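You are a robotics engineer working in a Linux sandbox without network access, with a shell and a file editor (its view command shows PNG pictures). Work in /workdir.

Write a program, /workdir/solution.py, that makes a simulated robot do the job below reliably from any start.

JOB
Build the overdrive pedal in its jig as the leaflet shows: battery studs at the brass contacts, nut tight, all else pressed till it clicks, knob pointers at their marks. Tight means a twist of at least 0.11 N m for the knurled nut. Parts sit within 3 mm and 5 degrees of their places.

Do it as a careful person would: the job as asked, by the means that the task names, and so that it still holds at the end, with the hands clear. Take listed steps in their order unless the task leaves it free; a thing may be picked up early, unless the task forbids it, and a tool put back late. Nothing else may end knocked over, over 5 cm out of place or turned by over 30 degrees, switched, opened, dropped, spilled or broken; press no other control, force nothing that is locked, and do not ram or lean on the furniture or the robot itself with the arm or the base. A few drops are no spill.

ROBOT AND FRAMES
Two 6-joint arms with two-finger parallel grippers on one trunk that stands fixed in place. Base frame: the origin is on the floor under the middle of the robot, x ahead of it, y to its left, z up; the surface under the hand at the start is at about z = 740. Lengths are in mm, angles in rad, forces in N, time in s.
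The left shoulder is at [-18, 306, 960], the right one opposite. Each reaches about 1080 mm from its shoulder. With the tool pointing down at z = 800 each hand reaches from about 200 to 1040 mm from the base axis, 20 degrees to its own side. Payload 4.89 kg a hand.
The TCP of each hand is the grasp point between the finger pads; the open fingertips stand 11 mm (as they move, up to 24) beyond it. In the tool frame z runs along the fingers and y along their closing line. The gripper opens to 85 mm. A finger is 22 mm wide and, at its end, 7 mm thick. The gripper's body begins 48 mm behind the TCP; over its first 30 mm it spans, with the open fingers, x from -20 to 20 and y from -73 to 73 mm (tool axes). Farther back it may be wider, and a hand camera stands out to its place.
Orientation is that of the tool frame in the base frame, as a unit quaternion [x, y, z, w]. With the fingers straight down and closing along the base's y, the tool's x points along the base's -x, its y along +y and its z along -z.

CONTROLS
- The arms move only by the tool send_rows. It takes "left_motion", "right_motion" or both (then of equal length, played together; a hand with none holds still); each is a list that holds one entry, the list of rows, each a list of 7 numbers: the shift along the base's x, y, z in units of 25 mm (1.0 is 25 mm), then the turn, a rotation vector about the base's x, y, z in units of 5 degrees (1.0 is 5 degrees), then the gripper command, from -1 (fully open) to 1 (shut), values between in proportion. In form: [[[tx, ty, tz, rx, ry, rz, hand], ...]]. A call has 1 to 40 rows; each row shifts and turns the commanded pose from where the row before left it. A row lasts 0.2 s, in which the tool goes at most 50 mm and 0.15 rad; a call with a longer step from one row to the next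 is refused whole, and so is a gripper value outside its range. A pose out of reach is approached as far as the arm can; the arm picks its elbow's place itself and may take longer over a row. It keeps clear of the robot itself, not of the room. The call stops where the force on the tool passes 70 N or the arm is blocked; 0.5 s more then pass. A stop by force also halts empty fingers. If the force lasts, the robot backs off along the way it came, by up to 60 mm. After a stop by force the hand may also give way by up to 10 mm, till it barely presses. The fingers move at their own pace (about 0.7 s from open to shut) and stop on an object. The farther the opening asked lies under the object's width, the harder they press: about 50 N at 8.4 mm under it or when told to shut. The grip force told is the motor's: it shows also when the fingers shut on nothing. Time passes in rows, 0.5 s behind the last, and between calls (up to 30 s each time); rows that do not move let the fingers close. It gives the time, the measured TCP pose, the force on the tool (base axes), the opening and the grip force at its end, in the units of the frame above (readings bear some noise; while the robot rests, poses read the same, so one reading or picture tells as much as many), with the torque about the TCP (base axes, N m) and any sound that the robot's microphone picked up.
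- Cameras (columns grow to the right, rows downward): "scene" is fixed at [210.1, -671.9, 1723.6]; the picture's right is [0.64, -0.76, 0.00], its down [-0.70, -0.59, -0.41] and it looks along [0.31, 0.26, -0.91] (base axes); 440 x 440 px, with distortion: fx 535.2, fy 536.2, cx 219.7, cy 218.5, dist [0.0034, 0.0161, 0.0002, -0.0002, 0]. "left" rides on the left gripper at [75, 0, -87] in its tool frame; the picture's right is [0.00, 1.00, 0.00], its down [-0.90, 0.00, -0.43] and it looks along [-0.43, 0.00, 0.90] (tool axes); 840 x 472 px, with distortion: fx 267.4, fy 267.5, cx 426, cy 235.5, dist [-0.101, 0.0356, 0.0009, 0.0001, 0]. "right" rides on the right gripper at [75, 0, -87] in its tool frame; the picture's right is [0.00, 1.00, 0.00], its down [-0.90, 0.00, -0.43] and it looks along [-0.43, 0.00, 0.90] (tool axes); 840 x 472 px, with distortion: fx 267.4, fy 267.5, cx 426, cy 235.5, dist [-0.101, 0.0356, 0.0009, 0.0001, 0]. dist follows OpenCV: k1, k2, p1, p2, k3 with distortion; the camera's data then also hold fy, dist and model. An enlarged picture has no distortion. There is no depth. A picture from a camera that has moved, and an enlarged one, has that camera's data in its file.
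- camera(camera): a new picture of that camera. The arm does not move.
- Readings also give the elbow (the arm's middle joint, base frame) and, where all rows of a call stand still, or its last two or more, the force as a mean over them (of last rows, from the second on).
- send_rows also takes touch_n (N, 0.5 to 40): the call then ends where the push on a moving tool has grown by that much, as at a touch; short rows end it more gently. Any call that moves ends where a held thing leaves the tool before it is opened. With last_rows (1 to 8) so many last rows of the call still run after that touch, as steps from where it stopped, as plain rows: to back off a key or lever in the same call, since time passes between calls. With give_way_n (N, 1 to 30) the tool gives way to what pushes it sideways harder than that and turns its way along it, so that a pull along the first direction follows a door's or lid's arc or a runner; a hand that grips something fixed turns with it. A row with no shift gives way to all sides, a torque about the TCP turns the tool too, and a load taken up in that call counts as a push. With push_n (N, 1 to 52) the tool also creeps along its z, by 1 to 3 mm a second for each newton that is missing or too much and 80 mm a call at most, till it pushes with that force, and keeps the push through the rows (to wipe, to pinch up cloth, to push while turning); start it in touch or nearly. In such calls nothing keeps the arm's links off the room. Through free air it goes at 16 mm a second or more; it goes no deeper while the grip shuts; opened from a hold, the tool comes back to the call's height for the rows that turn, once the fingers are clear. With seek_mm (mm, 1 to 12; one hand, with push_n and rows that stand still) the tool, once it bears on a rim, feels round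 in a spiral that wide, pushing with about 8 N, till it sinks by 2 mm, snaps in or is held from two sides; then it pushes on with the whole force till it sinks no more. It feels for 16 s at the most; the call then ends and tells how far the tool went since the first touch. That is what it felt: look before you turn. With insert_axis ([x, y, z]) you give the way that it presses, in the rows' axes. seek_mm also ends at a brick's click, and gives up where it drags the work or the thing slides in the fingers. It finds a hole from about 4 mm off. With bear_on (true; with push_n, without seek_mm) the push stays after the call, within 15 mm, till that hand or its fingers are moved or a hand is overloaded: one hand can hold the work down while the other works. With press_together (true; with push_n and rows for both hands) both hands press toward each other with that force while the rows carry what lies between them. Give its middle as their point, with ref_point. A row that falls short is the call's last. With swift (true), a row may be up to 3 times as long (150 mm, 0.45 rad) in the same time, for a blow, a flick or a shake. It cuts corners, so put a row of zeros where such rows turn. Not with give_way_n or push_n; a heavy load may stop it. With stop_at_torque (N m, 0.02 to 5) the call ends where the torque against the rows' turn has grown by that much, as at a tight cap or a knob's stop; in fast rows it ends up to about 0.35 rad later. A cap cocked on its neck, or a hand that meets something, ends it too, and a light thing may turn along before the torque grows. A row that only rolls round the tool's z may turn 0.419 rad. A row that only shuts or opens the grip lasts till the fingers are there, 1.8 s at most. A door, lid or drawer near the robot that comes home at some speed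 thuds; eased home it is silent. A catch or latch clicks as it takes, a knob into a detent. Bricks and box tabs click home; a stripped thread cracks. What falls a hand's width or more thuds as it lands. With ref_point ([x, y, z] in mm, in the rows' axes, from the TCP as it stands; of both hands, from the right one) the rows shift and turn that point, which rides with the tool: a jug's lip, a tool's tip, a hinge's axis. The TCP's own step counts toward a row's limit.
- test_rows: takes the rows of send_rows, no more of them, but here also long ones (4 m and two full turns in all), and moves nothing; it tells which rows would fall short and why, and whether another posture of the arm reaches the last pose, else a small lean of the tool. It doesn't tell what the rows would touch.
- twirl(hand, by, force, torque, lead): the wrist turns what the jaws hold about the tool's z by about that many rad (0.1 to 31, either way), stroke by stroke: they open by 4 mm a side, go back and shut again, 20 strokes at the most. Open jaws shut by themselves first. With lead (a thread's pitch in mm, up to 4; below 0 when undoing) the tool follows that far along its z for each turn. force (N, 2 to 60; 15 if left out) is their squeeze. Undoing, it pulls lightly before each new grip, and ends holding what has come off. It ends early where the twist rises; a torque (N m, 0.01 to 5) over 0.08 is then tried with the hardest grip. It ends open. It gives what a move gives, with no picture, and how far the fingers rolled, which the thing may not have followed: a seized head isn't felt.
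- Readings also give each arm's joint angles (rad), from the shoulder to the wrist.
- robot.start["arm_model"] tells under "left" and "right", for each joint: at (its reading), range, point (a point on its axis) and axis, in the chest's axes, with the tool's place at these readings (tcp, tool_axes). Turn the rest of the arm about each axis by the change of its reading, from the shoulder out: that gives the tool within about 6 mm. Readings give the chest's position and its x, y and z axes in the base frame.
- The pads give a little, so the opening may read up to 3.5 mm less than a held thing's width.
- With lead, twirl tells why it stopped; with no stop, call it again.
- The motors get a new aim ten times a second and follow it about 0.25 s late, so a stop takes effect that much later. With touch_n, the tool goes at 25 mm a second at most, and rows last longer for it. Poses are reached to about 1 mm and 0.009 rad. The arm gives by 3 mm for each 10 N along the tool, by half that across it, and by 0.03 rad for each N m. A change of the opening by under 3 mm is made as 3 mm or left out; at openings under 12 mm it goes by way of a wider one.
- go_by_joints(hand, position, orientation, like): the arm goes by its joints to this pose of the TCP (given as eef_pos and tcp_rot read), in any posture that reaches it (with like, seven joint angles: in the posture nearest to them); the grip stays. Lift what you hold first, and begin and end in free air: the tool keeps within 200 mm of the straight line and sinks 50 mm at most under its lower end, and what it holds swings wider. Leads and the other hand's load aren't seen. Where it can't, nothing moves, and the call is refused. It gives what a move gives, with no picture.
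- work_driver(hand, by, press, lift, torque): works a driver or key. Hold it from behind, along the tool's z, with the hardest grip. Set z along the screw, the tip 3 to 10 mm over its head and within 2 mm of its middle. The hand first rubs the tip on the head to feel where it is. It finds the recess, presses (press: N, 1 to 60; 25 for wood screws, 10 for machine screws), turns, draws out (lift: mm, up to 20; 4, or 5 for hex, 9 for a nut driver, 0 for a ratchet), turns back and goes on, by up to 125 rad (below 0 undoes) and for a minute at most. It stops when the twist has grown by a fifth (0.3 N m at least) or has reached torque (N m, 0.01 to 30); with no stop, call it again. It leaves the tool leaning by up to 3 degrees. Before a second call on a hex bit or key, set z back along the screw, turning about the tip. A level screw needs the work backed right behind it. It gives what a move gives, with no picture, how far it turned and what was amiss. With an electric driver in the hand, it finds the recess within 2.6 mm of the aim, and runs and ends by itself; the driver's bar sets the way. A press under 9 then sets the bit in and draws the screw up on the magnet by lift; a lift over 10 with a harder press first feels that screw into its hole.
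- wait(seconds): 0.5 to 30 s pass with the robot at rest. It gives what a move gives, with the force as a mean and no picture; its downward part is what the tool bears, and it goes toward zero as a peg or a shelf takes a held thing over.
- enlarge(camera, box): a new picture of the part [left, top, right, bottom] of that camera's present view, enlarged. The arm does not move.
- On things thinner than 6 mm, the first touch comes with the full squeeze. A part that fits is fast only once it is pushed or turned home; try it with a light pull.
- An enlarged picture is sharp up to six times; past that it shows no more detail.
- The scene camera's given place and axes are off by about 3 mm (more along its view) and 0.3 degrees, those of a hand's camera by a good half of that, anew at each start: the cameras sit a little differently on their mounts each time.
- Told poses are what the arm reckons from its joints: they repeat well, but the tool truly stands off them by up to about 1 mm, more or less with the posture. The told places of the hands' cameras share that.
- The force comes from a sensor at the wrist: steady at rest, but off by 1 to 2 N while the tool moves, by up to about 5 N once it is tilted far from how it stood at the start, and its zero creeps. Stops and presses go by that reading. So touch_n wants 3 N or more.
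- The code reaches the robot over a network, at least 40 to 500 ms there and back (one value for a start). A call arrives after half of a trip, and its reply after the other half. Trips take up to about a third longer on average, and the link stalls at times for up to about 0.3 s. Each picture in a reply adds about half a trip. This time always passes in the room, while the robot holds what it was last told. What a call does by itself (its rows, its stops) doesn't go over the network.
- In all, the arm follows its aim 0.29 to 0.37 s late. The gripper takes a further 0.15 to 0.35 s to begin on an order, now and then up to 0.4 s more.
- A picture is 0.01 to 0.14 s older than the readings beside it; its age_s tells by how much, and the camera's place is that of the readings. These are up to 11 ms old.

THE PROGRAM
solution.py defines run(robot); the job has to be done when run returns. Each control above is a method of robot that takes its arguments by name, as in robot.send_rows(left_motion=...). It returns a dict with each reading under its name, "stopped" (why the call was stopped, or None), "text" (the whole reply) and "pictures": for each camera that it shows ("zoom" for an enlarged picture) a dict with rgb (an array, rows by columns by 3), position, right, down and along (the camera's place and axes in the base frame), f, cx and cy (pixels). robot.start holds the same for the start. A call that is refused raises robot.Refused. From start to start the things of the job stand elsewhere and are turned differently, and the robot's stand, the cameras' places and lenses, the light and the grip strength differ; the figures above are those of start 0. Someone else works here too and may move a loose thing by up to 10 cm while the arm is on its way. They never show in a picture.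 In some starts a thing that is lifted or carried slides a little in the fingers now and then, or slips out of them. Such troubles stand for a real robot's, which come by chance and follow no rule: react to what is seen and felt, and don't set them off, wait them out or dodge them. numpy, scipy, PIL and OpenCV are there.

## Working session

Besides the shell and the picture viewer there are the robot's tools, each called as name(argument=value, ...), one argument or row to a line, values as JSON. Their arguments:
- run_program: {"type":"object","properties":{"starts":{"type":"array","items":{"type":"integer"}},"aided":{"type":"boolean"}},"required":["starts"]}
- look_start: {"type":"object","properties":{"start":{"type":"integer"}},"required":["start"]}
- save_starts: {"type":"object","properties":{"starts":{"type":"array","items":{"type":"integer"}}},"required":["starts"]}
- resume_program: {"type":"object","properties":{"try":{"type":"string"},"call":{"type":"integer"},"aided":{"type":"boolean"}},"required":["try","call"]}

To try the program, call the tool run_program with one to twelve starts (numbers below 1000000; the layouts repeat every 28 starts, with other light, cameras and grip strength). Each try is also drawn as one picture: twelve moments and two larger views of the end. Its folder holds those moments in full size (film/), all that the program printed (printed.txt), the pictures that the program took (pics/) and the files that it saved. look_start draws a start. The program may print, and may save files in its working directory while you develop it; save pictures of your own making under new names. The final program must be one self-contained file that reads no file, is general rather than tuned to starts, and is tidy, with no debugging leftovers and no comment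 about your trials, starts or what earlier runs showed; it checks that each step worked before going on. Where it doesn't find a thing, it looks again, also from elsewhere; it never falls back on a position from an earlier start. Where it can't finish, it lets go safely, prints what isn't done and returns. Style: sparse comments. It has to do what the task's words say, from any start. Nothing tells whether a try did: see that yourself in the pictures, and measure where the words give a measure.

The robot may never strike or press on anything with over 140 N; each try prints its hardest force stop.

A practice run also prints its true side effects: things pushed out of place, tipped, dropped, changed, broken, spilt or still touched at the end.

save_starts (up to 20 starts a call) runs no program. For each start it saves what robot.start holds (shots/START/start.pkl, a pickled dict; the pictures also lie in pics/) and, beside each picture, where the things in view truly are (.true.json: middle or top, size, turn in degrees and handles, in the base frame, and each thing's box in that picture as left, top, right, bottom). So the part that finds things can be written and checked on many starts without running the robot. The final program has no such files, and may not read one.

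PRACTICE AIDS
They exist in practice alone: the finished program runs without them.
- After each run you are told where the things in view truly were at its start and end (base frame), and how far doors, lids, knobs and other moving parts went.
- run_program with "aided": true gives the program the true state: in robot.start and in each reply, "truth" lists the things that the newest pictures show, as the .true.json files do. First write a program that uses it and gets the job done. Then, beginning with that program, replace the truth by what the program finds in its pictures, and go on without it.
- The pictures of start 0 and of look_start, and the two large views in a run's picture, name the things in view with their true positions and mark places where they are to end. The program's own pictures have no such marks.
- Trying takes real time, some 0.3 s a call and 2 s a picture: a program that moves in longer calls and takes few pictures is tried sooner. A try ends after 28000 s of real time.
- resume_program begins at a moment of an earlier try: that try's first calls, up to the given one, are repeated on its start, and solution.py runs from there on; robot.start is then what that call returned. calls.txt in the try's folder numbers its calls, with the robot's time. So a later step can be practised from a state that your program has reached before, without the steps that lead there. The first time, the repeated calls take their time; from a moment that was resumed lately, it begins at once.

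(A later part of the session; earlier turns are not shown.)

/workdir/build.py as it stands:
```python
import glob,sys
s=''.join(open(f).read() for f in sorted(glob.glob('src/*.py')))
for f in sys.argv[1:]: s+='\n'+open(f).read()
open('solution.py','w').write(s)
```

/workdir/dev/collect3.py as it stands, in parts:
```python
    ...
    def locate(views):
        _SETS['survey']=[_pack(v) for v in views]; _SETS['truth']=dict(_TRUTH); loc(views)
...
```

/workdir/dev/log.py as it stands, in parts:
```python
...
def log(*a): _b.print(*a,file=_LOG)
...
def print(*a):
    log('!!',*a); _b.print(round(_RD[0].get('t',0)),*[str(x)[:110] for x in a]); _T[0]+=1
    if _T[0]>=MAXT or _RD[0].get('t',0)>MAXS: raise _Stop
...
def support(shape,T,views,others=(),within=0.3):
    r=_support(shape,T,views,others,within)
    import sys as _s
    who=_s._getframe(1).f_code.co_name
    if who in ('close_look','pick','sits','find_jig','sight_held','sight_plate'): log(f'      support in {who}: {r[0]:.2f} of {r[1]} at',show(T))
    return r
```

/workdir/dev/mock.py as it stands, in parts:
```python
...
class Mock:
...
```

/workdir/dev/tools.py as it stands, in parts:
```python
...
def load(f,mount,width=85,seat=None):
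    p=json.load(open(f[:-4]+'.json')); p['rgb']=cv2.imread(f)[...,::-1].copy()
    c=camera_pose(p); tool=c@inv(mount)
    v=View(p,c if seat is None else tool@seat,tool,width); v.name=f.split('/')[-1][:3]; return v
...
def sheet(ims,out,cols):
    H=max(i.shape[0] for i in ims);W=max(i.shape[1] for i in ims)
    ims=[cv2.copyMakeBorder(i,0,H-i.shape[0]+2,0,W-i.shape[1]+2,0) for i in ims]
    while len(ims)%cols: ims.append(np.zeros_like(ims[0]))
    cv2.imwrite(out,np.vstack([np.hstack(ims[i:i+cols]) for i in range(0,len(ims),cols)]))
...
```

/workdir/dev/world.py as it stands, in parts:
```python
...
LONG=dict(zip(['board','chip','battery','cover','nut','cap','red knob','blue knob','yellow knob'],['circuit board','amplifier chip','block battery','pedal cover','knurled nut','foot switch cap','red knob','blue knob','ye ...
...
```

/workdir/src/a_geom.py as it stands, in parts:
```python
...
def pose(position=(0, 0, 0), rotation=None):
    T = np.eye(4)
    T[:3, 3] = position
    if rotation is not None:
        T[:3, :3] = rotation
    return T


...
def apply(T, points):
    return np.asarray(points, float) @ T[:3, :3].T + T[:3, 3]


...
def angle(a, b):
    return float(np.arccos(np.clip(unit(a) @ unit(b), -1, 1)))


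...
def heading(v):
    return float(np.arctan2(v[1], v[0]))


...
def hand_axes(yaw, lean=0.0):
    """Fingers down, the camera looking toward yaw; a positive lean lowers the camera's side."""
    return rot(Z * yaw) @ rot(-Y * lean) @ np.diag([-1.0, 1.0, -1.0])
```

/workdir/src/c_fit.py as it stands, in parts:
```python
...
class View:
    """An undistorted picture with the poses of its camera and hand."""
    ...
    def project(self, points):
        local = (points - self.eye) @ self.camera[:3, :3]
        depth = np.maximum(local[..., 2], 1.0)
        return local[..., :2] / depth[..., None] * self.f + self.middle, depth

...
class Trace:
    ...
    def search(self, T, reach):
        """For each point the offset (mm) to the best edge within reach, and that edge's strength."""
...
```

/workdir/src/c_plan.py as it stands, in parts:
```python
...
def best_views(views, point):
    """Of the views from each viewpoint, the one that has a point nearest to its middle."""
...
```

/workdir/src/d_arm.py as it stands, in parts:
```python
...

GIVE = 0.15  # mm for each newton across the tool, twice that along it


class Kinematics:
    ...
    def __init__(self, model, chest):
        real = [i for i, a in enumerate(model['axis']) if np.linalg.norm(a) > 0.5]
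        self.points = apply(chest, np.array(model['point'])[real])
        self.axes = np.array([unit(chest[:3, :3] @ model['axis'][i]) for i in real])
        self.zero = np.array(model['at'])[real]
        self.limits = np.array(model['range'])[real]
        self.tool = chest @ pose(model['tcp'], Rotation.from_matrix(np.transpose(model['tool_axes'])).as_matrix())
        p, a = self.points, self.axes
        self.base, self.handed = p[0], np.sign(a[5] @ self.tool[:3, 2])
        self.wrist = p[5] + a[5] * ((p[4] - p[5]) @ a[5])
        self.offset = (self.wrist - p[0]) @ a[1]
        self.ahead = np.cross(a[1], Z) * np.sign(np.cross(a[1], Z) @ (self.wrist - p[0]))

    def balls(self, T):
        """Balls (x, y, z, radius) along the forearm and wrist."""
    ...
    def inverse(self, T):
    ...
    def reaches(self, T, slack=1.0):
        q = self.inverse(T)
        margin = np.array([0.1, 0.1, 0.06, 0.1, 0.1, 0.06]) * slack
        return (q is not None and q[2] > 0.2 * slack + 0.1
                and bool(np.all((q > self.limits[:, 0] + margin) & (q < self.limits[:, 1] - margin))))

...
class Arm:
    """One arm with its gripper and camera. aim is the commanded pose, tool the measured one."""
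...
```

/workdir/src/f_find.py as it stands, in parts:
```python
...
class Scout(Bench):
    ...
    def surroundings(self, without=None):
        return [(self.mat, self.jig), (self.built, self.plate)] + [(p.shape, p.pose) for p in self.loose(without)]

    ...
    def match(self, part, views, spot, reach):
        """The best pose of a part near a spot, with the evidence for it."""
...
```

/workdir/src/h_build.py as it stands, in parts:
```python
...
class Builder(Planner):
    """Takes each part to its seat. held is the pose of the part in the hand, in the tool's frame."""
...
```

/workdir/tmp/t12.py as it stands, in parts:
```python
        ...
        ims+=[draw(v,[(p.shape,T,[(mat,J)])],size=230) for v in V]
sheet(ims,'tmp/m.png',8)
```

run_program(
  starts=[34,38,39,40,41,42,43,44,45,46],
  aided=true,
)

```text
start 34: the program ran to its end; ended at 86 s after 171 calls; force stops 0; side effects: none; picture: runs/019_start34/film.png
truly, at the start (base frame, mm): block battery middle [573.0, -249.0, 759.0], turned 28.0 degrees; circuit board middle [468.0, -273.0, 772.0], turned -12.0 degrees; amplifier chip middle [365.0, -330.0, 744.0], turned -86.0 degrees; pedal cover middle [526.0, -546.0, 765.0], turned -94.0 degrees; knurled nut middle [415.0, -562.0, 755.0], turned 140.0 degrees; foot switch cap middle [518.0, -761.0, 750.0], turned -165.0 degrees; red knob middle [506.0, -631.0, 759.0], turned -62.0 degrees; yellow knob middle [575.0, -690.0, 759.0], turned -12.0 degrees; blue knob middle [592.0, -604.0, 759.0], turned -21.0 degrees; yellow kids t-shirt middle [712.0, 27.0, 767.0], its own corners (two of the hem, then the upper outer ends) [[643.0, 42.0, 741.0], [778.0, 137.0, 747.0], [788.0, 0.0, 742.0], [710.0, 14.0, 741.0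]], the middle of its top edge [774.0, -1.0, 746.0], 20% lying open; pedal kit board middle [496.0, -421.0, 749.0], turned -90.0 degrees; pedal base plate middle [516.0, -421.0, 760.0], turned -90.0 degrees
truly, at the end (base frame, mm): block battery middle [573.0, -249.0, 759.0], turned 28.0 degrees; circuit board middle [474.0, -210.0, 772.0], turned -13.0 degrees; amplifier chip middle [365.0, -330.0, 744.0], turned -86.0 degrees; pedal cover middle [526.0, -546.0, 765.0], turned -94.0 degrees; knurled nut middle [415.0, -562.0, 755.0], turned 140.0 degrees; foot switch cap middle [518.0, -761.0, 750.0], turned -165.0 degrees; red knob middle [506.0, -631.0, 759.0], turned -62.0 degrees; yellow knob middle [575.0, -690.0, 759.0], turned -12.0 degrees; blue knob middle [592.0, -604.0, 759.0], turned -21.0 degrees; pedal base plate middle [516.0, -421.0, 760.0], turned -90.0 degrees; pedal kit board middle [496.0, -421.0, 749.0], turned -90.0 degrees; pedal leaflet middle [798.0, -424.0, 873.0], turned -99.0 degrees

start 38: the program ran to its end; ended at 91 s after 60 calls; force stops 0; side effects: none; picture: runs/019_start38/film.png
truly, at the start (base frame, mm): block battery middle [494.0, 95.0, 759.0], turned -4.0 degrees; circuit board middle [721.0, 109.0, 776.0], turned -21.0 degrees; amplifier chip middle [669.0, -79.0, 755.0], turned 132.0 degrees; pedal cover middle [795.0, -168.0, 765.0], turned -50.0 degrees; knurled nut middle [861.0, -244.0, 755.0], turned -45.0 degrees; foot switch cap middle [852.0, -322.0, 757.0], turned 135.0 degrees; red knob middle [885.0, -210.0, 759.0], turned -17.0 degrees; yellow knob middle [996.0, -202.0, 759.0], turned 1.0 degrees; blue knob middle [968.0, -118.0, 759.0], turned -143.0 degrees;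 yellow kids t-shirt middle [591.0, 417.0, 767.0], its own corners (two of the hem, then the upper outer ends) [[531.0, 379.0, 741.0], [559.0, 541.0, 747.0], [663.0, 452.0, 742.0], [599.0, 406.0, 741.0]], the middle of its top edge [654.0, 441.0, 746.0], 20% lying open; pedal leaflet middle [946.0, 133.0, 873.0], turned -45.0 degrees; pedal base plate middle [769.0, -39.0, 760.0], turned -45.0 degrees; pedal kit board middle [754.0, -53.0, 749.0], turned -45.0 degrees
truly, at the end (base frame, mm): block battery middle [494.0, 95.0, 759.0], turned -4.0 degrees; circuit board middle [721.0, 109.0, 776.0], turned -21.0 degrees; amplifier chip middle [669.0, -79.0, 755.0], turned 132.0 degrees; pedal cover middle [795.0, -168.0, 765.0], turned -50.0 degrees; knurled nut middle [861.0, -244.0, 755.0], turned -45.0 degrees; foot switch cap middle [852.0, -322.0, 757.0], turned 135.0 degrees; red knob middle [885.0, -210.0, 759.0], turned -17.0 degrees; yellow knob middle [996.0, -202.0, 759.0], turned 1.0 degrees; blue knob middle [968.0, -118.0, 759.0], turned -143.0 degrees; pedal base plate middle [769.0, -39.0, 760.0], turned -45.0 degrees; pedal kit board middle [754.0, -53.0, 749.0], turned -45.0 degrees; pedal leaflet middle [946.0, 133.0, 873.0], turned -45.0 degrees

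start 39: the program ran to its end; ended at 84 s after 60 calls; force stops 0; side effects: none; picture: runs/019_start39/film.png
truly, at the start (base frame, mm): block battery middle [568.0, 293.0, 759.0], turned -95.0 degrees; circuit board middle [510.0, 149.0, 771.0], turned -81.0 degrees; amplifier chip middle [620.0, 78.0, 755.0], turned 9.0 degrees; pedal cover middle [882.0, 57.0, 765.0], turned 50.0 degrees; knurled nut middle [867.0, -72.0, 755.0], turned 40.0 degrees; foot switch cap middle [839.0, -206.0, 746.0], turned -151.0 degrees; red knob middle [845.0, 11.0, 759.0], turned 26.0 degrees; yellow knob middle [937.0, -107.0, 759.0], turned -172.0 degrees; blue knob middle [977.0, -28.0, 759.0], turned 19.0 degrees; pedal base plate middle [769.0, 103.0, 760.0], turned -45.0 degrees; pedal kit board middle [754.0, 88.0, 749.0], turned -45.0 degrees; yellow kids t-shirt middle [591.0, 558.0, 767.0], its own corners (two of the hem, then the upper outer ends) [[531.0, 520.0, 741.0], [559.0, 682.0, 747.0], [663.0, 593.0, 742.0], [599.0, 547.0, 741.0]], the middle of its top edge [654.0, 582.0, 746.0], 20% lying open
truly, at the end (base frame, mm): block battery middle [568.0, 293.0, 759.0], turned -95.0 degrees; circuit board middle [510.0, 149.0, 771.0], turned -81.0 degrees; amplifier chip middle [620.0, 78.0, 755.0], turned 9.0 degrees; pedal cover middle [882.0, 57.0, 765.0], turned 50.0 degrees; knurled nut middle [867.0, -72.0, 755.0], turned 40.0 degrees; foot switch cap middle [839.0, -206.0, 746.0], turned -151.0 degrees; red knob middle [845.0, 11.0, 759.0], turned 26.0 degrees; yellow knob middle [937.0, -107.0, 759.0], turned -172.0 degrees; blue knob middle [977.0, -28.0, 759.0], turned 19.0 degrees; pedal leaflet middle [1010.0,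 264.0, 873.0], turned -38.0 degrees; pedal base plate middle [769.0, 103.0, 760.0], turned -45.0 degrees; pedal kit board middle [754.0, 88.0, 749.0], turned -45.0 degrees

start 40: the program ran to its end; ended at 78 s after 60 calls; force stops 0; side effects: none; picture: runs/019_start40/film.png
truly, at the start (base frame, mm): block battery middle [359.0, 290.0, 759.0], turned 42.0 degrees; circuit board middle [336.0, 193.0, 772.0], turned 85.0 degrees; amplifier chip middle [308.0, 12.0, 744.0], turned -179.0 degrees; pedal cover middle [580.0, -106.0, 762.0], turned -2.0 degrees; knurled nut middle [309.0, -175.0, 752.0], turned -87.0 degrees; foot switch cap middle [585.0, -295.0, 746.0], turned 161.0 degrees; red knob middle [413.0, -231.0, 759.0], turned 162.0 degrees; yellow knob middle [465.0, -324.0, 759.0], turned -118.0 degrees; blue knob middle [505.0, -257.0, 759.0], turned 53.0 degrees; pedal leaflet middle [736.0, -24.0, 873.0], turned -94.0 degrees; pedal base plate middle [466.0, -21.0, 760.0], turned -90.0 degrees; pedal kit board middle [446.0, -21.0, 749.0], turned -90.0 degrees
truly, at the end (base frame, mm): block battery middle [359.0, 290.0, 759.0], turned 42.0 degrees; circuit board middle [336.0, 193.0, 772.0], turned 85.0 degrees; amplifier chip middle [308.0, 12.0, 744.0], turned -179.0 degrees; pedal cover middle [580.0, -106.0, 762.0], turned -2.0 degrees; knurled nut middle [309.0, -175.0, 752.0], turned -87.0 degrees; foot switch cap middle [585.0, -295.0, 746.0], turned 161.0 degrees; red knob middle [413.0, -231.0, 759.0], turned 162.0 degrees; yellow knob middle [465.0, -324.0, 759.0], turned -118.0 degrees; blue knob middle [505.0, -257.0, 759.0], turned 53.0 degrees; pedal base plate middle [466.0, -21.0, 760.0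], turned -90.0 degrees; pedal kit board middle [446.0, -21.0, 749.0], turned -90.0 degrees; pedal leaflet middle [736.0, -24.0, 873.0], turned -94.0 degrees

start 41: the program ran to its end; ended at 77 s after 60 calls; force stops 0; side effects: none; picture: runs/019_start41/film.png
truly, at the start (base frame, mm): block battery middle [559.0, 28.0, 759.0], turned -13.0 degrees; circuit board middle [683.0, 59.0, 779.0], turned -45.0 degrees; amplifier chip middle [665.0, -117.0, 755.0], turned 24.0 degrees; pedal cover middle [774.0, -163.0, 765.0], turned 155.0 degrees; knurled nut middle [863.0, -273.0, 755.0], turned -175.0 degrees; foot switch cap middle [1028.0, -219.0, 757.0], turned 68.0 degrees; red knob middle [866.0, -86.0, 759.0], turned 66.0 degrees; yellow knob middle [924.0, -254.0, 759.0], turned 52.0 degrees; blue knob middle [991.0, -123.0, 759.0], turned 137.0 degrees; yellow kids t-shirt middle [591.0, 417.0, 767.0], its own corners (two of the hem, then the upper outer ends) [[531.0, 379.0, 741.0], [559.0, 541.0, 747.0], [663.0, 452.0, 742.0], [599.0, 406.0, 741.0]], the middle of its top edge [654.0, 441.0, 746.0], 20% lying open; pedal base plate middle [769.0, -39.0, 760.0], turned -45.0 degrees; pedal kit board middle [754.0, -53.0, 749.0], turned -45.0 degrees
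truly, at the end (base frame, mm): block battery middle [559.0, 28.0, 759.0], turned -13.0 degrees; circuit board middle [683.0, 59.0, 779.0], turned -45.0 degrees; amplifier chip middle [665.0, -117.0, 755.0], turned 24.0 degrees; pedal cover middle [774.0, -163.0, 765.0], turned 155.0 degrees; knurled nut middle [863.0, -273.0, 755.0], turned -175.0 degrees; foot switch cap middle [1028.0, -219.0, 757.0], turned 68.0 degrees; red knob middle [866.0, -86.0, 759.0], turned 66.0 degrees; yellow knob middle [924.0, -254.0, 759.0], turned 52.0 degrees; blue knob middle [991.0, -123.0, 759.0], turned 137.0 degrees; pedal kit board middle [754.0, -53.0, 749.0], turned -45.0 degrees; pedal base plate middle [769.0, -39.0, 760.0], turned -45.0 degrees

start 42: the program ran to its end; ended at 82 s after 60 calls; force stops 0; side effects: none; picture: runs/019_start42/film.png
truly, at the start (base frame, mm): block battery middle [489.0, -232.0, 759.0], turned 49.0 degrees; circuit board middle [475.0, -391.0, 779.0], turned -90.0 degrees; amplifier chip middle [419.0, -573.0, 755.0], turned -127.0 degrees; pedal cover middle [526.0, -612.0, 765.0], turned -96.0 degrees; knurled nut middle [407.0, -646.0, 755.0], turned 74.0 degrees; foot switch cap middle [523.0, -818.0, 757.0], turned 31.0 degrees; red knob middle [473.0, -674.0, 759.0], turned -79.0 degrees; yellow knob middle [429.0, -861.0, 748.0], turned 2.0 degrees; blue knob middle [518.0, -719.0, 759.0], turned 37.0 degrees; yellow kids t-shirt middle [662.0, -73.0, 767.0], its own corners (two of the hem, then the upper outer ends) [[593.0, -57.0, 741.0], [728.0, 37.0, 747.0], [739.0, -99.0, 742.0], [660.0, -86.0, 741.0]], the middle of its top edge [724.0, -101.0, 746.0], 20% lying open
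truly, at the end (base frame, mm): block battery middle [489.0, -232.0, 759.0], turned 49.0 degrees; circuit board middle [475.0, -391.0, 779.0], turned -90.0 degrees; amplifier chip middle [419.0, -573.0, 755.0], turned -127.0 degrees; pedal cover middle [526.0, -612.0, 765.0], turned -96.0 degrees; knurled nut middle [407.0, -646.0, 755.0], turned 74.0 degrees; foot switch cap middle [523.0, -818.0, 757.0], turned 31.0 degrees; red knob middle [473.0, -674.0, 759.0], turned -79.0 degrees; yellow knob middle [429.0, -861.0, 748.0], turned 2.0 degrees; blue knob middle [518.0, -719.0, 759.0], turned 37.0 degrees; pedal base plate middle [466.0, -521.0, 760.0], turned -90.0 degrees

start 43: the program ran to its end; ended at 86 s after 60 calls; force stops 0; side effects: none; picture: runs/019_start43/film.png
truly, at the start (base frame, mm): block battery middle [428.0, -258.0, 759.0], turned 179.0 degrees; circuit board middle [525.0, -341.0, 779.0], turned -90.0 degrees; amplifier chip middle [414.0, -434.0, 755.0], turned 0.0 degrees; pedal cover middle [574.0, -621.0, 765.0], turned 11.0 degrees; knurled nut middle [403.0, -558.0, 755.0], turned 173.0 degrees; foot switch cap middle [396.0, -755.0, 757.0], turned -67.0 degrees; red knob middle [440.0, -705.0, 759.0], turned 1.0 degrees; yellow knob middle [506.0, -741.0, 759.0], turned -130.0 degrees; blue knob middle [571.0, -711.0, 759.0], turned -26.0 degrees; yellow kids t-shirt middle [712.0, -23.0, 767.0], its own corners (two of the hem, then the upper outer ends) [[643.0, -7.0, 741.0], [778.0, 87.0, 747.0], [788.0, -49.0, 742.0], [710.0, -36.0, 741.0]], the middle of its top edge [774.0, -51.0, 746.0], 20% lying open
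truly, at the end (base frame, mm): block battery middle [428.0, -258.0, 759.0], turned 179.0 degrees; circuit board middle [525.0, -341.0, 779.0], turned -90.0 degrees; amplifier chip middle [414.0, -434.0, 755.0], turned 0.0 degrees; pedal cover middle [574.0, -621.0, 765.0], turned 11.0 degrees; knurled nut middle [403.0, -558.0, 755.0], turned 173.0 degrees; foot switch cap middle [396.0, -755.0, 757.0], turned -67.0 degrees; red knob middle [440.0, -705.0, 759.0], turned 1.0 degrees; yellow knob middle [506.0, -741.0, 759.0], turned -130.0 degrees; blue knob middle [571.0, -711.0, 759.0], turned -26.0 degrees; pedal base plate middle [516.0, -471.0, 760.0], turned -90.0 degrees; pedal kit board middle [496.0, -471.0, 749.0], turned -90.0 degrees; pedal leaflet middle [798.0, -434.0, 873.0], turned -81.0 degrees

start 44: the program ran to its end; ended at 105 s after 168 calls; force stops 0; side effects: none; picture: runs/019_start44/film.png
truly, at the start (base frame, mm): block battery middle [459.0, -142.0, 759.0], turned 13.0 degrees; circuit board middle [346.0, -239.0, 772.0], turned 23.0 degrees; amplifier chip middle [447.0, -532.0, 755.0], turned 94.0 degrees; pedal cover middle [501.0, -305.0, 765.0], turned 171.0 degrees; knurled nut middle [315.0, -559.0, 750.0], turned 114.0 degrees; foot switch cap middle [501.0, -713.0, 757.0], turned 66.0 degrees; red knob middle [422.0, -623.0, 759.0], turned -129.0 degrees; yellow knob middle [337.0, -708.0, 759.0], turned 37.0 degrees; blue knob middle [502.0, -632.0, 759.0], turned 115.0 degrees; yellow kids t-shirt middle [662.0, 27.0, 767.0], its own corners (two of the hem, then the upper outer ends) [[593.0, 43.0, 741.0], [728.0, 137.0, 747.0], [738.0, 1.0, 742.0], [660.0, 14.0, 741.0]], the middle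 of its top edge [724.0, -1.0, 746.0], 20% lying open; pedal base plate middle [466.0, -421.0, 760.0], turned -90.0 degrees; pedal kit board middle [446.0, -421.0, 749.0], turned -90.0 degrees; pedal leaflet middle [697.0, -382.0, 873.0], turned -88.0 degrees
truly, at the end (base frame, mm): block battery middle [459.0, -142.0, 759.0], turned 13.0 degrees; circuit board middle [346.0, -239.0, 772.0], turned 23.0 degrees; amplifier chip middle [447.0, -532.0, 755.0], turned 94.0 degrees; pedal cover middle [501.0, -305.0, 765.0], turned 171.0 degrees; knurled nut middle [315.0, -559.0, 750.0], turned 114.0 degrees; foot switch cap middle [501.0, -713.0, 757.0], turned 66.0 degrees; red knob middle [422.0, -623.0, 759.0], turned -129.0 degrees; yellow knob middle [337.0, -708.0, 759.0], turned 37.0 degrees; blue knob middle [502.0, -632.0, 759.0], turned 115.0 degrees; pedal kit board middle [446.0, -421.0, 749.0], turned -90.0 degrees; pedal base plate middle [466.0, -421.0, 760.0], turned -90.0 degrees; pedal leaflet middle [697.0, -382.0, 873.0], turned -88.0 degrees

start 45: the program ran to its end; ended at 79 s after 60 calls; force stops 0; side effects: none; picture: runs/019_start45/film.png
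truly, at the start (base frame, mm): block battery middle [640.0, 117.0, 759.0], turned 78.0 degrees; circuit board middle [588.0, -30.0, 772.0], turned 120.0 degrees; amplifier chip middle [719.0, -15.0, 755.0], turned 129.0 degrees; pedal cover middle [819.0, -141.0, 765.0], turned 159.0 degrees; knurled nut middle [846.0, -291.0, 755.0], turned -121.0 degrees; foot switch cap middle [943.0, -313.0, 757.0], turned -33.0 degrees; red knob middle [905.0, -208.0, 759.0], turned 48.0 degrees; yellow knob middle [991.0, -215.0, 759.0], turned -45.0 degrees; blue knob middle [906.0, -67.0, 759.0], turned 94.0 degrees; pedal base plate middle [769.0, -39.0, 760.0], turned -45.0 degrees; yellow kids t-shirt middle [591.0, 417.0, 767.0], its own corners (two of the hem, then the upper outer ends) [[531.0, 379.0, 741.0], [559.0, 541.0, 747.0], [663.0, 452.0, 742.0], [599.0, 406.0, 741.0]], the middle of its top edge [654.0, 441.0, 746.0], 20% lying open; pedal kit board middle [754.0, -53.0, 749.0], turned -45.0 degrees
truly, at the end (base frame, mm): block battery middle [640.0, 117.0, 759.0], turned 78.0 degrees; circuit board middle [588.0, -30.0, 772.0], turned 120.0 degrees; amplifier chip middle [719.0, -15.0, 755.0], turned 129.0 degrees; pedal cover middle [819.0, -141.0, 765.0], turned 159.0 degrees; knurled nut middle [846.0, -291.0, 755.0], turned -121.0 degrees; foot switch cap middle [943.0, -313.0, 757.0], turned -33.0 degrees; red knob middle [905.0, -208.0, 759.0], turned 48.0 degrees; yellow knob middle [991.0, -215.0, 759.0], turned -45.0 degrees; blue knob middle [906.0, -67.0, 759.0], turned 94.0 degrees; pedal base plate middle [769.0, -39.0, 760.0], turned -45.0 degrees; pedal kit board middle [754.0, -53.0, 749.0], turned -45.0 degrees; pedal leaflet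 middle [1013.0, 110.0, 873.0], turned -45.0 degrees

start 46: the program ran to its end; ended at 87 s after 60 calls; force stops 0; side effects: none; picture: runs/019_start46/film.png
truly, at the start (base frame, mm): block battery middle [459.0, -298.0, 759.0], turned -125.0 degrees; circuit board middle [364.0, -344.0, 771.0], turned 61.0 degrees; amplifier chip middle [416.0, -459.0, 755.0], turned -139.0 degrees; pedal cover middle [403.0, -679.0, 765.0], turned -179.0 degrees; knurled nut middle [485.0, -666.0, 755.0], turned 151.0 degrees; foot switch cap middle [472.0, -795.0, 757.0], turned -47.0 degrees; red knob middle [526.0, -664.0, 759.0], turned 36.0 degrees; yellow knob middle [542.0, -763.0, 759.0], turned 143.0 degrees; blue knob middle [611.0, -660.0, 759.0], turned -56.0 degrees; yellow kids t-shirt middle [712.0, -23.0, 767.0], its own corners (two of the hem, then the upper outer ends) [[643.0, -7.0, 741.0], [778.0, 87.0, 747.0], [788.0, -49.0, 742.0], [710.0, -36.0, 741.0]], the middle of its top edge [774.0, -51.0, 746.0], 20% lying open
truly, at the end (base frame, mm): block battery middle [459.0, -298.0, 759.0], turned -125.0 degrees; circuit board middle [364.0, -344.0, 771.0], turned 61.0 degrees; amplifier chip middle [416.0, -459.0, 755.0], turned -139.0 degrees; pedal cover middle [403.0, -679.0, 765.0], turned -179.0 degrees; knurled nut middle [485.0, -666.0, 755.0], turned 151.0 degrees; foot switch cap middle [472.0, -795.0, 757.0], turned -47.0 degrees; red knob middle [526.0, -664.0, 759.0], turned 36.0 degrees; yellow knob middle [542.0, -763.0, 759.0], turned 143.0 degrees; blue knob middle [611.0, -660.0, 759.0], turned -56.0 degrees; pedal base plate middle [516.0, -471.0, 760.0], turned -90.0 degrees; pedal kit board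 middle [496.0, -471.0, 749.0], turned -90.0 degrees; pedal leaflet middle [815.0, -496.0, 873.0], turned -92.0 degrees
```

```bash
cd /workdir; grep "WRONG\|NO LOOK\|SHORT" runs/019_*/log.txt | cut -c1-100; grep PROBE runs/019_start34/log.txt | sed -n '25,26p' | cut -c1-700
```

```text
runs/019_start34/log.txt:SHORT chip a move ended early: None
runs/019_start41/log.txt:WRONG chip
runs/019_start42/log.txt:WRONG chip
PROBE 780 -420 0 "right hand would fall short: row 7, 8, 9, 10, 11, 12, 13, 14, 15, 16, 17 (row 7: the arm would meet the robot's body; short by 11.0 mm and 0.0 rad; no clear posture reaches the last pose from here; it does with the tool turned by [-0.192, 0.192, 0.0] rad about the base axes)"
PROBE 780 -420 45 "right hand would fall short: row 7, 8, 9, 10, 11, 12, 13, 14, 15, 16, 17 (row 7: the arm would meet the robot's body; short by 11.0 mm and 0.0 rad; no clear posture reaches the last pose from here; it does with the tool turned by [-0.192, 0.192, 0.0] rad about the base axes)"
```

```bash
cd /workdir && python3 - <<'E'
import re,collections
for f in ('runs/019_start34/log.txt','runs/019_start44/log.txt'):
    R=collections.defaultdict(list)
    for l in open(f):
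        if l.startswith('PROBE'):
            _,z,y,yaw,t=l.split(' ',4)
            m=re.search(r'\(row (\d+): ([^;]*); short by ([\d.]+)',t)
            R[z,y].append('-' if not m else f"{380-10*(int(m[1])-1)}{'b' if 'body' in m[2] else '?'}{float(m[3]):.0f}")
    for k,v in R.items(): print(k,v)
    print()
    break
E
grep -o "(row [0-9]*: [^;]*" runs/019_start34/log.txt | cut -d: -f2 | sort | uniq -c; ./py - <<'E'
from dev.tools import *
from dev.mock import Mock
m=Mock(6); A=Arm(m,'right',m.r)
print(A.kin.points.round(),A.kin.base)
for x,y,z in ((320,-420,780),(330,-420,780),(302,-398,832)):
    T=pose((x,y,z),hand_axes(0)); print(np.round(A.kin.inverse(T),2)); print(A.kin.balls(T).round()[[2,5,6]])
E
```

```text
('780', '-760') ['-', '-', '-', '380?92', '-', '-']
('780', '-660') ['-', '-', '-', '380?71', '-', '-']
('780', '-580') ['270b9', '270b9', '270b9', '380?61', '270b9', '270b9']
('780', '-500') ['310b9', '310b9', '310b9', '380?55', '310b10', '310b9']
('780', '-420') ['320b11', '320b11', '320b11', '380?48', '320b11', '320b11']
('780', '-340') ['310b9', '310b9', '310b9', '380?32', '310b10', '310b9']
('780', '-260') ['270b9', '270b9', '270b9', '270b9', '270b10', '270b9']
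('780', '-180') ['-', '-', '-', '-', '-', '-']
('780', '-100') ['-', '-', '-', '-', '-', '-']
('840', '-760') ['-', '-', '-', '380?89', '-', '-']
('840', '-660') ['-', '-', '-', '380?68', '-', '-']
('840', '-580') ['220b12', '220b13', '230b4', '380?58', '220b13', '220b12']
('840', '-500') ['270b11', '270b11', '270b11', '380?53', '270b12', '270b11']
('840', '-420') ['290b5', '290b5', '290b5', '380?47', '290b6', '290b5']
('840', '-340') ['270b11', '270b11', '270b11', '380?31', '270b12', '270b11']
('840', '-260') ['220b13', '220b12', '220b12', '230b4', '230b4', '230b4']
('840', '-180') ['-', '-', '-', '-', '-', '-']
('840', '-100') ['-', '-', '-', '-', '-', '-']

     12  joint 6 at its end (1 is at the shoulder)
     52  the arm would meet the robot's body
0 [[  60. -420.  960.]
 [ 157. -322.  960.]
 [ -92. -261. 1324.]
 [ 183. -531. 1252.]
 [ 272. -440. 1252.]
 [ 34 [  60.268 -419.876  960.1  ]
0 [-0.54 -0.06  2.81  2.75  1.57 -0.54]Traceback (most recent call last):
  File "<stdin>", line 6, in <module>
  File "/workdir/solution.py", line 1800, in print
    if _T[0]>=MAXT or _RD[0].get('t',0)>MAXS: raise _Stop
                                              ^^^^^^^^^^^
solution._Stop
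```

```bash
cd /workdir && python3 build.py && ./py - <<'E'
from dev.tools import *
from dev.mock import Mock
m=Mock(6); A=Arm(m,'right',m.r)
print(A.kin.limits.round(2).tolist())
for x,y,z in ((331,-420,780),(319,-500,780),(279,-580,780),(295,-420,840),(281,-500,840),(232,-580,840),(302,-398,832),(345,-420,780),(308,12,770),(337,-708,780)):
    T=pose((x,y,z),hand_axes(0)); q=A.kin.inverse(T); b=A.kin.balls(T); print((x,y,z),np.round(q,3), np.round(np.hypot(*(b[:,:2]-A.kin.base[:2]).T)), np.round(b[5:,2]))
E
```

```text
[[-2.97, 2.97], [-1.66, 1.95], [0.03, 2.86], [-1.15, 4.76], [-2.97, 2.97], [-3.05, 3.05]]
(331, -420, 780) [-0.519 -0.031  2.784  2.753  1.571 -0.518] [ 47.  91. 135. 147. 166. 190. 221. 245. 271. 271.] [1022. 1022. 1022. 1022.  972.]
(319, -500, 780) [-0.818 -0.031  2.784  2.753  1.571 -0.818] [ 47.  91. 136. 147. 166. 190. 221. 245. 271. 271.] [1022. 1022. 1022. 1022.  972.]
(279, -580, 780) [-1.149 -0.03   2.783  2.753  1.571 -1.149] [ 47.  91. 136. 147. 166. 191. 221. 246. 271. 271.] [1022. 1022. 1022. 1022.  972.]
(295, -420, 840) [-0.609 -0.523  2.773  2.25   1.571 -0.608] [ 91.   7.  93. 109. 133. 163. 189. 211. 235. 235.] [1082. 1082. 1082. 1082. 1032.]
(281, -500, 840) [-0.956 -0.522  2.773  2.25   1.571 -0.955] [ 90.   7.  93. 109. 133. 163. 189. 211. 235. 235.] [1082. 1082. 1082. 1082. 1032.]
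(232, -580, 840) [-1.358 -0.522  2.773  2.25   1.571 -1.357] [ 90.   7.  93. 109. 133. 163. 189. 211. 235. 235.] [1082. 1082. 1082. 1082. 1032.]
(302, -398, 832) [-0.495 -0.441  2.773  2.332  1.571 -0.495] [ 68.  19. 103. 118. 140. 169. 196. 218. 243. 243.] [1074. 1074. 1074. 1074. 1024.]
(345, -420, 780) [-0.491  0.008  2.747  2.755  1.571 -0.491] [ 63. 107. 151. 162. 179. 202. 233. 259. 285. 285.] [1022. 1022. 1022. 1022.  972.]
(308, 12, 770) [0.777 0.426 2.169 2.595 1.571 0.777] [257. 318. 379. 384. 391. 402. 440. 469. 498. 498.] [1012. 1012. 1012. 1012.  962.]
(337, -708, 780) [-1.148  0.241  2.438  2.679  1.571 -1.147] [172. 224. 276. 282. 293. 307. 344. 371. 400. 400.] [1022. 1022. 1022. 1022.  972.]
```

```bash
cd /workdir && python3 - <<'E'
s=open('src/d_arm.py').read()
s=s.replace("""        self.limits = np.array(model['range'])[real]
""","""        self.limits = np.array(model['range'])[real]
        self.limits[2, 1] = min(self.limits[2, 1], FOLDED)
""").replace("[0.1, 0.1, 0.06, 0.1, 0.1, 0.06]","[0.1, 0.1, 0.03, 0.1, 0.1, 0.06]")
s=s.replace("twice that along it\n","twice that along it\nFOLDED = 2.78  # the elbow angle at which the forearm meets the shoulder\n")
open('src/d_arm.py','w').write(s)
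E
cat > dev/sets.py <<'E'
import pickle
from dev.tools import *
from dev.mock import Mock
from dev.world import LONG
FILES={int(f.split('start')[1].split('/')[0]):f for f in sorted(glob.glob('/workdir/runs/*/set.pkl'))}
def unpack(d):
    v=View(dict(rgb=cv2.imdecode(d['png'],1),f=d['f'],cx=d['middle'][0]+.5,cy=d['middle'][1]+.5),d['camera'],d['tool'],85); return v
def scout(n):
    D=pickle.load(open(FILES[n],'rb')); B=Builder(Mock(n%28)); B.jig,B.plate,B.leaflet=D['jig'],D['plate'],D['leaflet']; B.arm=B.arms[0]
    return B,D
def err(p,T,t):
    if T is None: return 999,0,0
    c=apply(T,p.shape.centre); tilt=np.degrees(angle(T[:3,2],Z)); per={'chip':180,'nut':1,'cap':1}.get(p.name,360)
    dy=(np.degrees(heading(T[:3,0]))-t['yaw']+per/2)%per-per/2
    return np.linalg.norm((c-t['centre'])[:2]),tilt-(t['tilt'] or 0),dy if not t['tilt'] else 0
E
cat > tmp/t30.py <<'E'
from dev.sets import *
for n in [int(a) for a in sys.argv[1:]] or FILES:
    B,D=scout(n); t0=time.process_time(); B.locate([unpack(d) for d in D['survey']])
    es={p.name:err(p,p.pose,D['truth'][LONG[p.name]]) for p in B.parts if LONG[p.name] in D['truth']}
    print(n,'cpu %.0f'%(time.process_time()-t0),len(es),'worst %.1f'%max([e[0] for e in es.values() if e[0]<4]),{k:np.round(e).tolist() for k,e in es.items() if e[0]>=4 or (k in('board','cover','battery') and max(abs(e[1]),abs(e[2]))>8)},flush=True)
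E
cat > tmp/t31.py <<'E'
from dev.sets import *
for n in [int(a) for a in sys.argv[1:]] or FILES:
    B,D=scout(n); out=[]
    for p in B.parts: p.pose,p.doubt=D['close'][p.name]['prior'],2.
    for p in B.parts:
        C=D['close'][p.name]; views=[unpack(d) for d in C['views']]
        if np.linalg.norm(p.centre-C['truth']['centre'])>8: out.append(p.name+' moved'); continue
        _,T=B.match(p,views,p.centre,5+p.doubt+p.cell)
        s,c=support(p.shape,T,views,B.surroundings(p),0.4); e=err(p,T,C['truth'])
        bad=e[0]>1.8 or abs(e[1])>4 or abs(e[2])>2.5
        out.append(f"{p.name[:4]} {s:.2f}"+(f" **{e[0]:.1f},{e[1]:.0f},{e[2]:.1f}**" if bad else ''))
    print(n,' | '.join(out),flush=True)
E
python3 build.py; export OMP_NUM_THREADS=1; (./py tmp/t31.py 28 29 30 31 32 33 34 35 36 37 > tmp/a.txt &  ./py tmp/t31.py 38 39 40 41 42 43 44 45 46 > tmp/b.txt; wait); cat tmp/a.txt tmp/b.txt
```

```text
28 boar 0.50 | chip 0.67 | batt 0.59 | cove 0.75 | nut 0.80 | cap 0.70 | red  0.71 | blue 0.61 | yell 0.72
29 boar 0.52 | chip 0.58 | batt 0.54 | cove 0.64 | nut 0.70 | cap 0.62 | red  0.66 | blue 0.58 | yell 0.66
30 boar 0.47 | chip 0.45 | batt 0.50 | cove 0.58 | nut 0.63 | cap 0.53 | red  0.55 | blue 0.56 | yell 0.55
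31 boar 0.45 | chip 0.53 | batt 0.57 | cove 0.59 | nut 0.61 | cap 0.62 | red  0.62 | blue 0.60 | yell 0.63
32 boar 0.45 | chip 0.67 | batt 0.53 | cove 0.62 | nut 0.68 | cap 0.63 | red  0.56 | blue 0.66 | yell 0.65
33 boar 0.46 | chip 0.58 | batt 0.61 | cove 0.51 | nut 0.60 | cap 0.63 | red  0.66 | blue 0.58 | yell 0.61 **0.7,0,3.9**
34 boar 0.53 | chip 0.77 | batt 0.61 | cove 0.62 | nut 0.67 | cap 0.67 | red  0.65 | blue 0.69 | yell 0.71
35 boar 0.54 | chip 0.37 **8.2,168,76.2** | batt 0.60 | cove 0.69 | nut 0.76 | cap 0.66 | red  0.68 | blue 0.64 | yell 0.70
36 boar 0.48 | chip 0.50 | batt 0.47 | cove 0.65 | nut 0.67 | cap 0.56 | red  0.63 | blue 0.54 | yell 0.56 **0.9,0,3.3**
37 boar 0.51 | chip 0.65 | batt 0.61 | cove 0.59 | nut 0.65 | cap 0.67 | red  0.66 | blue 0.66 | yell 0.66
38 boar 0.43 | chip 0.49 | batt 0.51 | cove 0.65 | nut 0.64 | cap 0.53 | red  0.57 | blue 0.56 **0.7,0,-2.5** | yell 0.62 **1.2,0,4.0**
39 boar 0.49 | chip 0.58 | batt 0.56 **2.3,0,0.3** | cove 0.66 | nut 0.73 | cap 0.58 | red  0.61 | blue 0.61 | yell 0.63
40 boar 0.57 | chip 0.81 | batt 0.62 **2.2,0,0.2** | cove 0.77 | nut 0.75 | cap 0.70 | red  0.76 | blue 0.71 | yell 0.73
41 boar 0.54 | chip 0.67 | batt 0.60 | cove 0.72 | nut 0.78 | cap 0.72 | red  0.66 | blue 0.71 | yell 0.72
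42 boar 0.49 | chip 0.64 | batt 0.58 | cove 0.67 | nut 0.78 | cap 0.69 | red  0.67 | blue 0.69 | yell 0.73
43 boar 0.49 | chip 0.57 | batt 0.53 | cove 0.67 | nut 0.69 | cap 0.64 | red  0.68 | blue 0.64 | yell 0.62
44 boar 0.50 | chip 0.51 | batt 0.51 **1.8,0,0.1** | cove 0.57 | nut 0.59 | cap 0.61 | red  0.63 | blue 0.57 | yell 0.63
45 boar 0.52 | chip 0.69 | batt 0.53 | cove 0.72 | nut 0.77 | cap 0.76 | red  0.72 | blue 0.65 | yell 0.60
46 boar 0.57 | chip 0.66 | batt 0.61 | cove 0.69 | nut 0.80 | cap 0.72 | red  0.70 | blue 0.69 | yell 0.73
```

```bash
cd /workdir && export OMP_NUM_THREADS=1; (./py tmp/t30.py 28 29 30 31 32 33 34 35 36 37 > tmp/a.txt &  ./py tmp/t30.py 38 39 40 41 42 43 44 45 46 > tmp/b.txt; wait); cat tmp/a.txt tmp/b.txt
cat > tmp/t32.py <<'E'
from dev.sets import *
ims=[]
for n in map(int,sys.argv[2:]):
    B,D=scout(n); t=D['truth'][LONG[sys.argv[1]]]; c=np.array(t['centre'],float)
    for v in best_views([unpack(d) for d in D['survey']],c):
        uv,d=v.project(c); r=int(40*v.f/d); u,w=uv.astype(int)
        im=cv2.copyMakeBorder(v.rgb[...,::-1],r,r,r,r,0)[w:w+2*r,u:u+2*r]
        im=cv2.resize((255*(im/255.)**.7).astype(np.uint8),(240,240),interpolation=cv2.INTER_CUBIC); cv2.putText(im,str(n),(3,14),0,.5,(0,255,255)); ims.append(im)
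sheet(ims,'tmp/m.png',6)
E
./py tmp/t32.py chip 36 41 42 35 34 40
```

```text
28 cpu 10 9 worst 1.9 {}
29 cpu 13 9 worst 2.0 {}
30 cpu 16 9 worst 2.5 {}
31 cpu 14 9 worst 2.3 {}
32 cpu 14 9 worst 1.1 {}
33 cpu 12 9 worst 3.2 {}
34 cpu 17 9 worst 1.9 {}
35 cpu 11 9 worst 1.4 {}
36 cpu 15 9 worst 1.6 {'chip': [290.0, 86.0, 32.0]}
37 cpu 11 9 worst 1.3 {}
38 cpu 12 9 worst 2.3 {}
39 cpu 14 9 worst 3.1 {}
40 cpu 13 9 worst 2.2 {}
41 cpu 17 9 worst 2.3 {'chip': [9.0, 180.0, -67.0]}
42 cpu 19 9 worst 2.2 {'chip': [192.0, 32.0, 69.0], 'battery': [4.0, 180.0, 0.0]}
43 cpu 15 9 worst 2.6 {}
44 cpu 13 9 worst 1.8 {}
45 cpu 14 9 worst 2.4 {}
46 cpu 11 9 worst 1.6 {}
```

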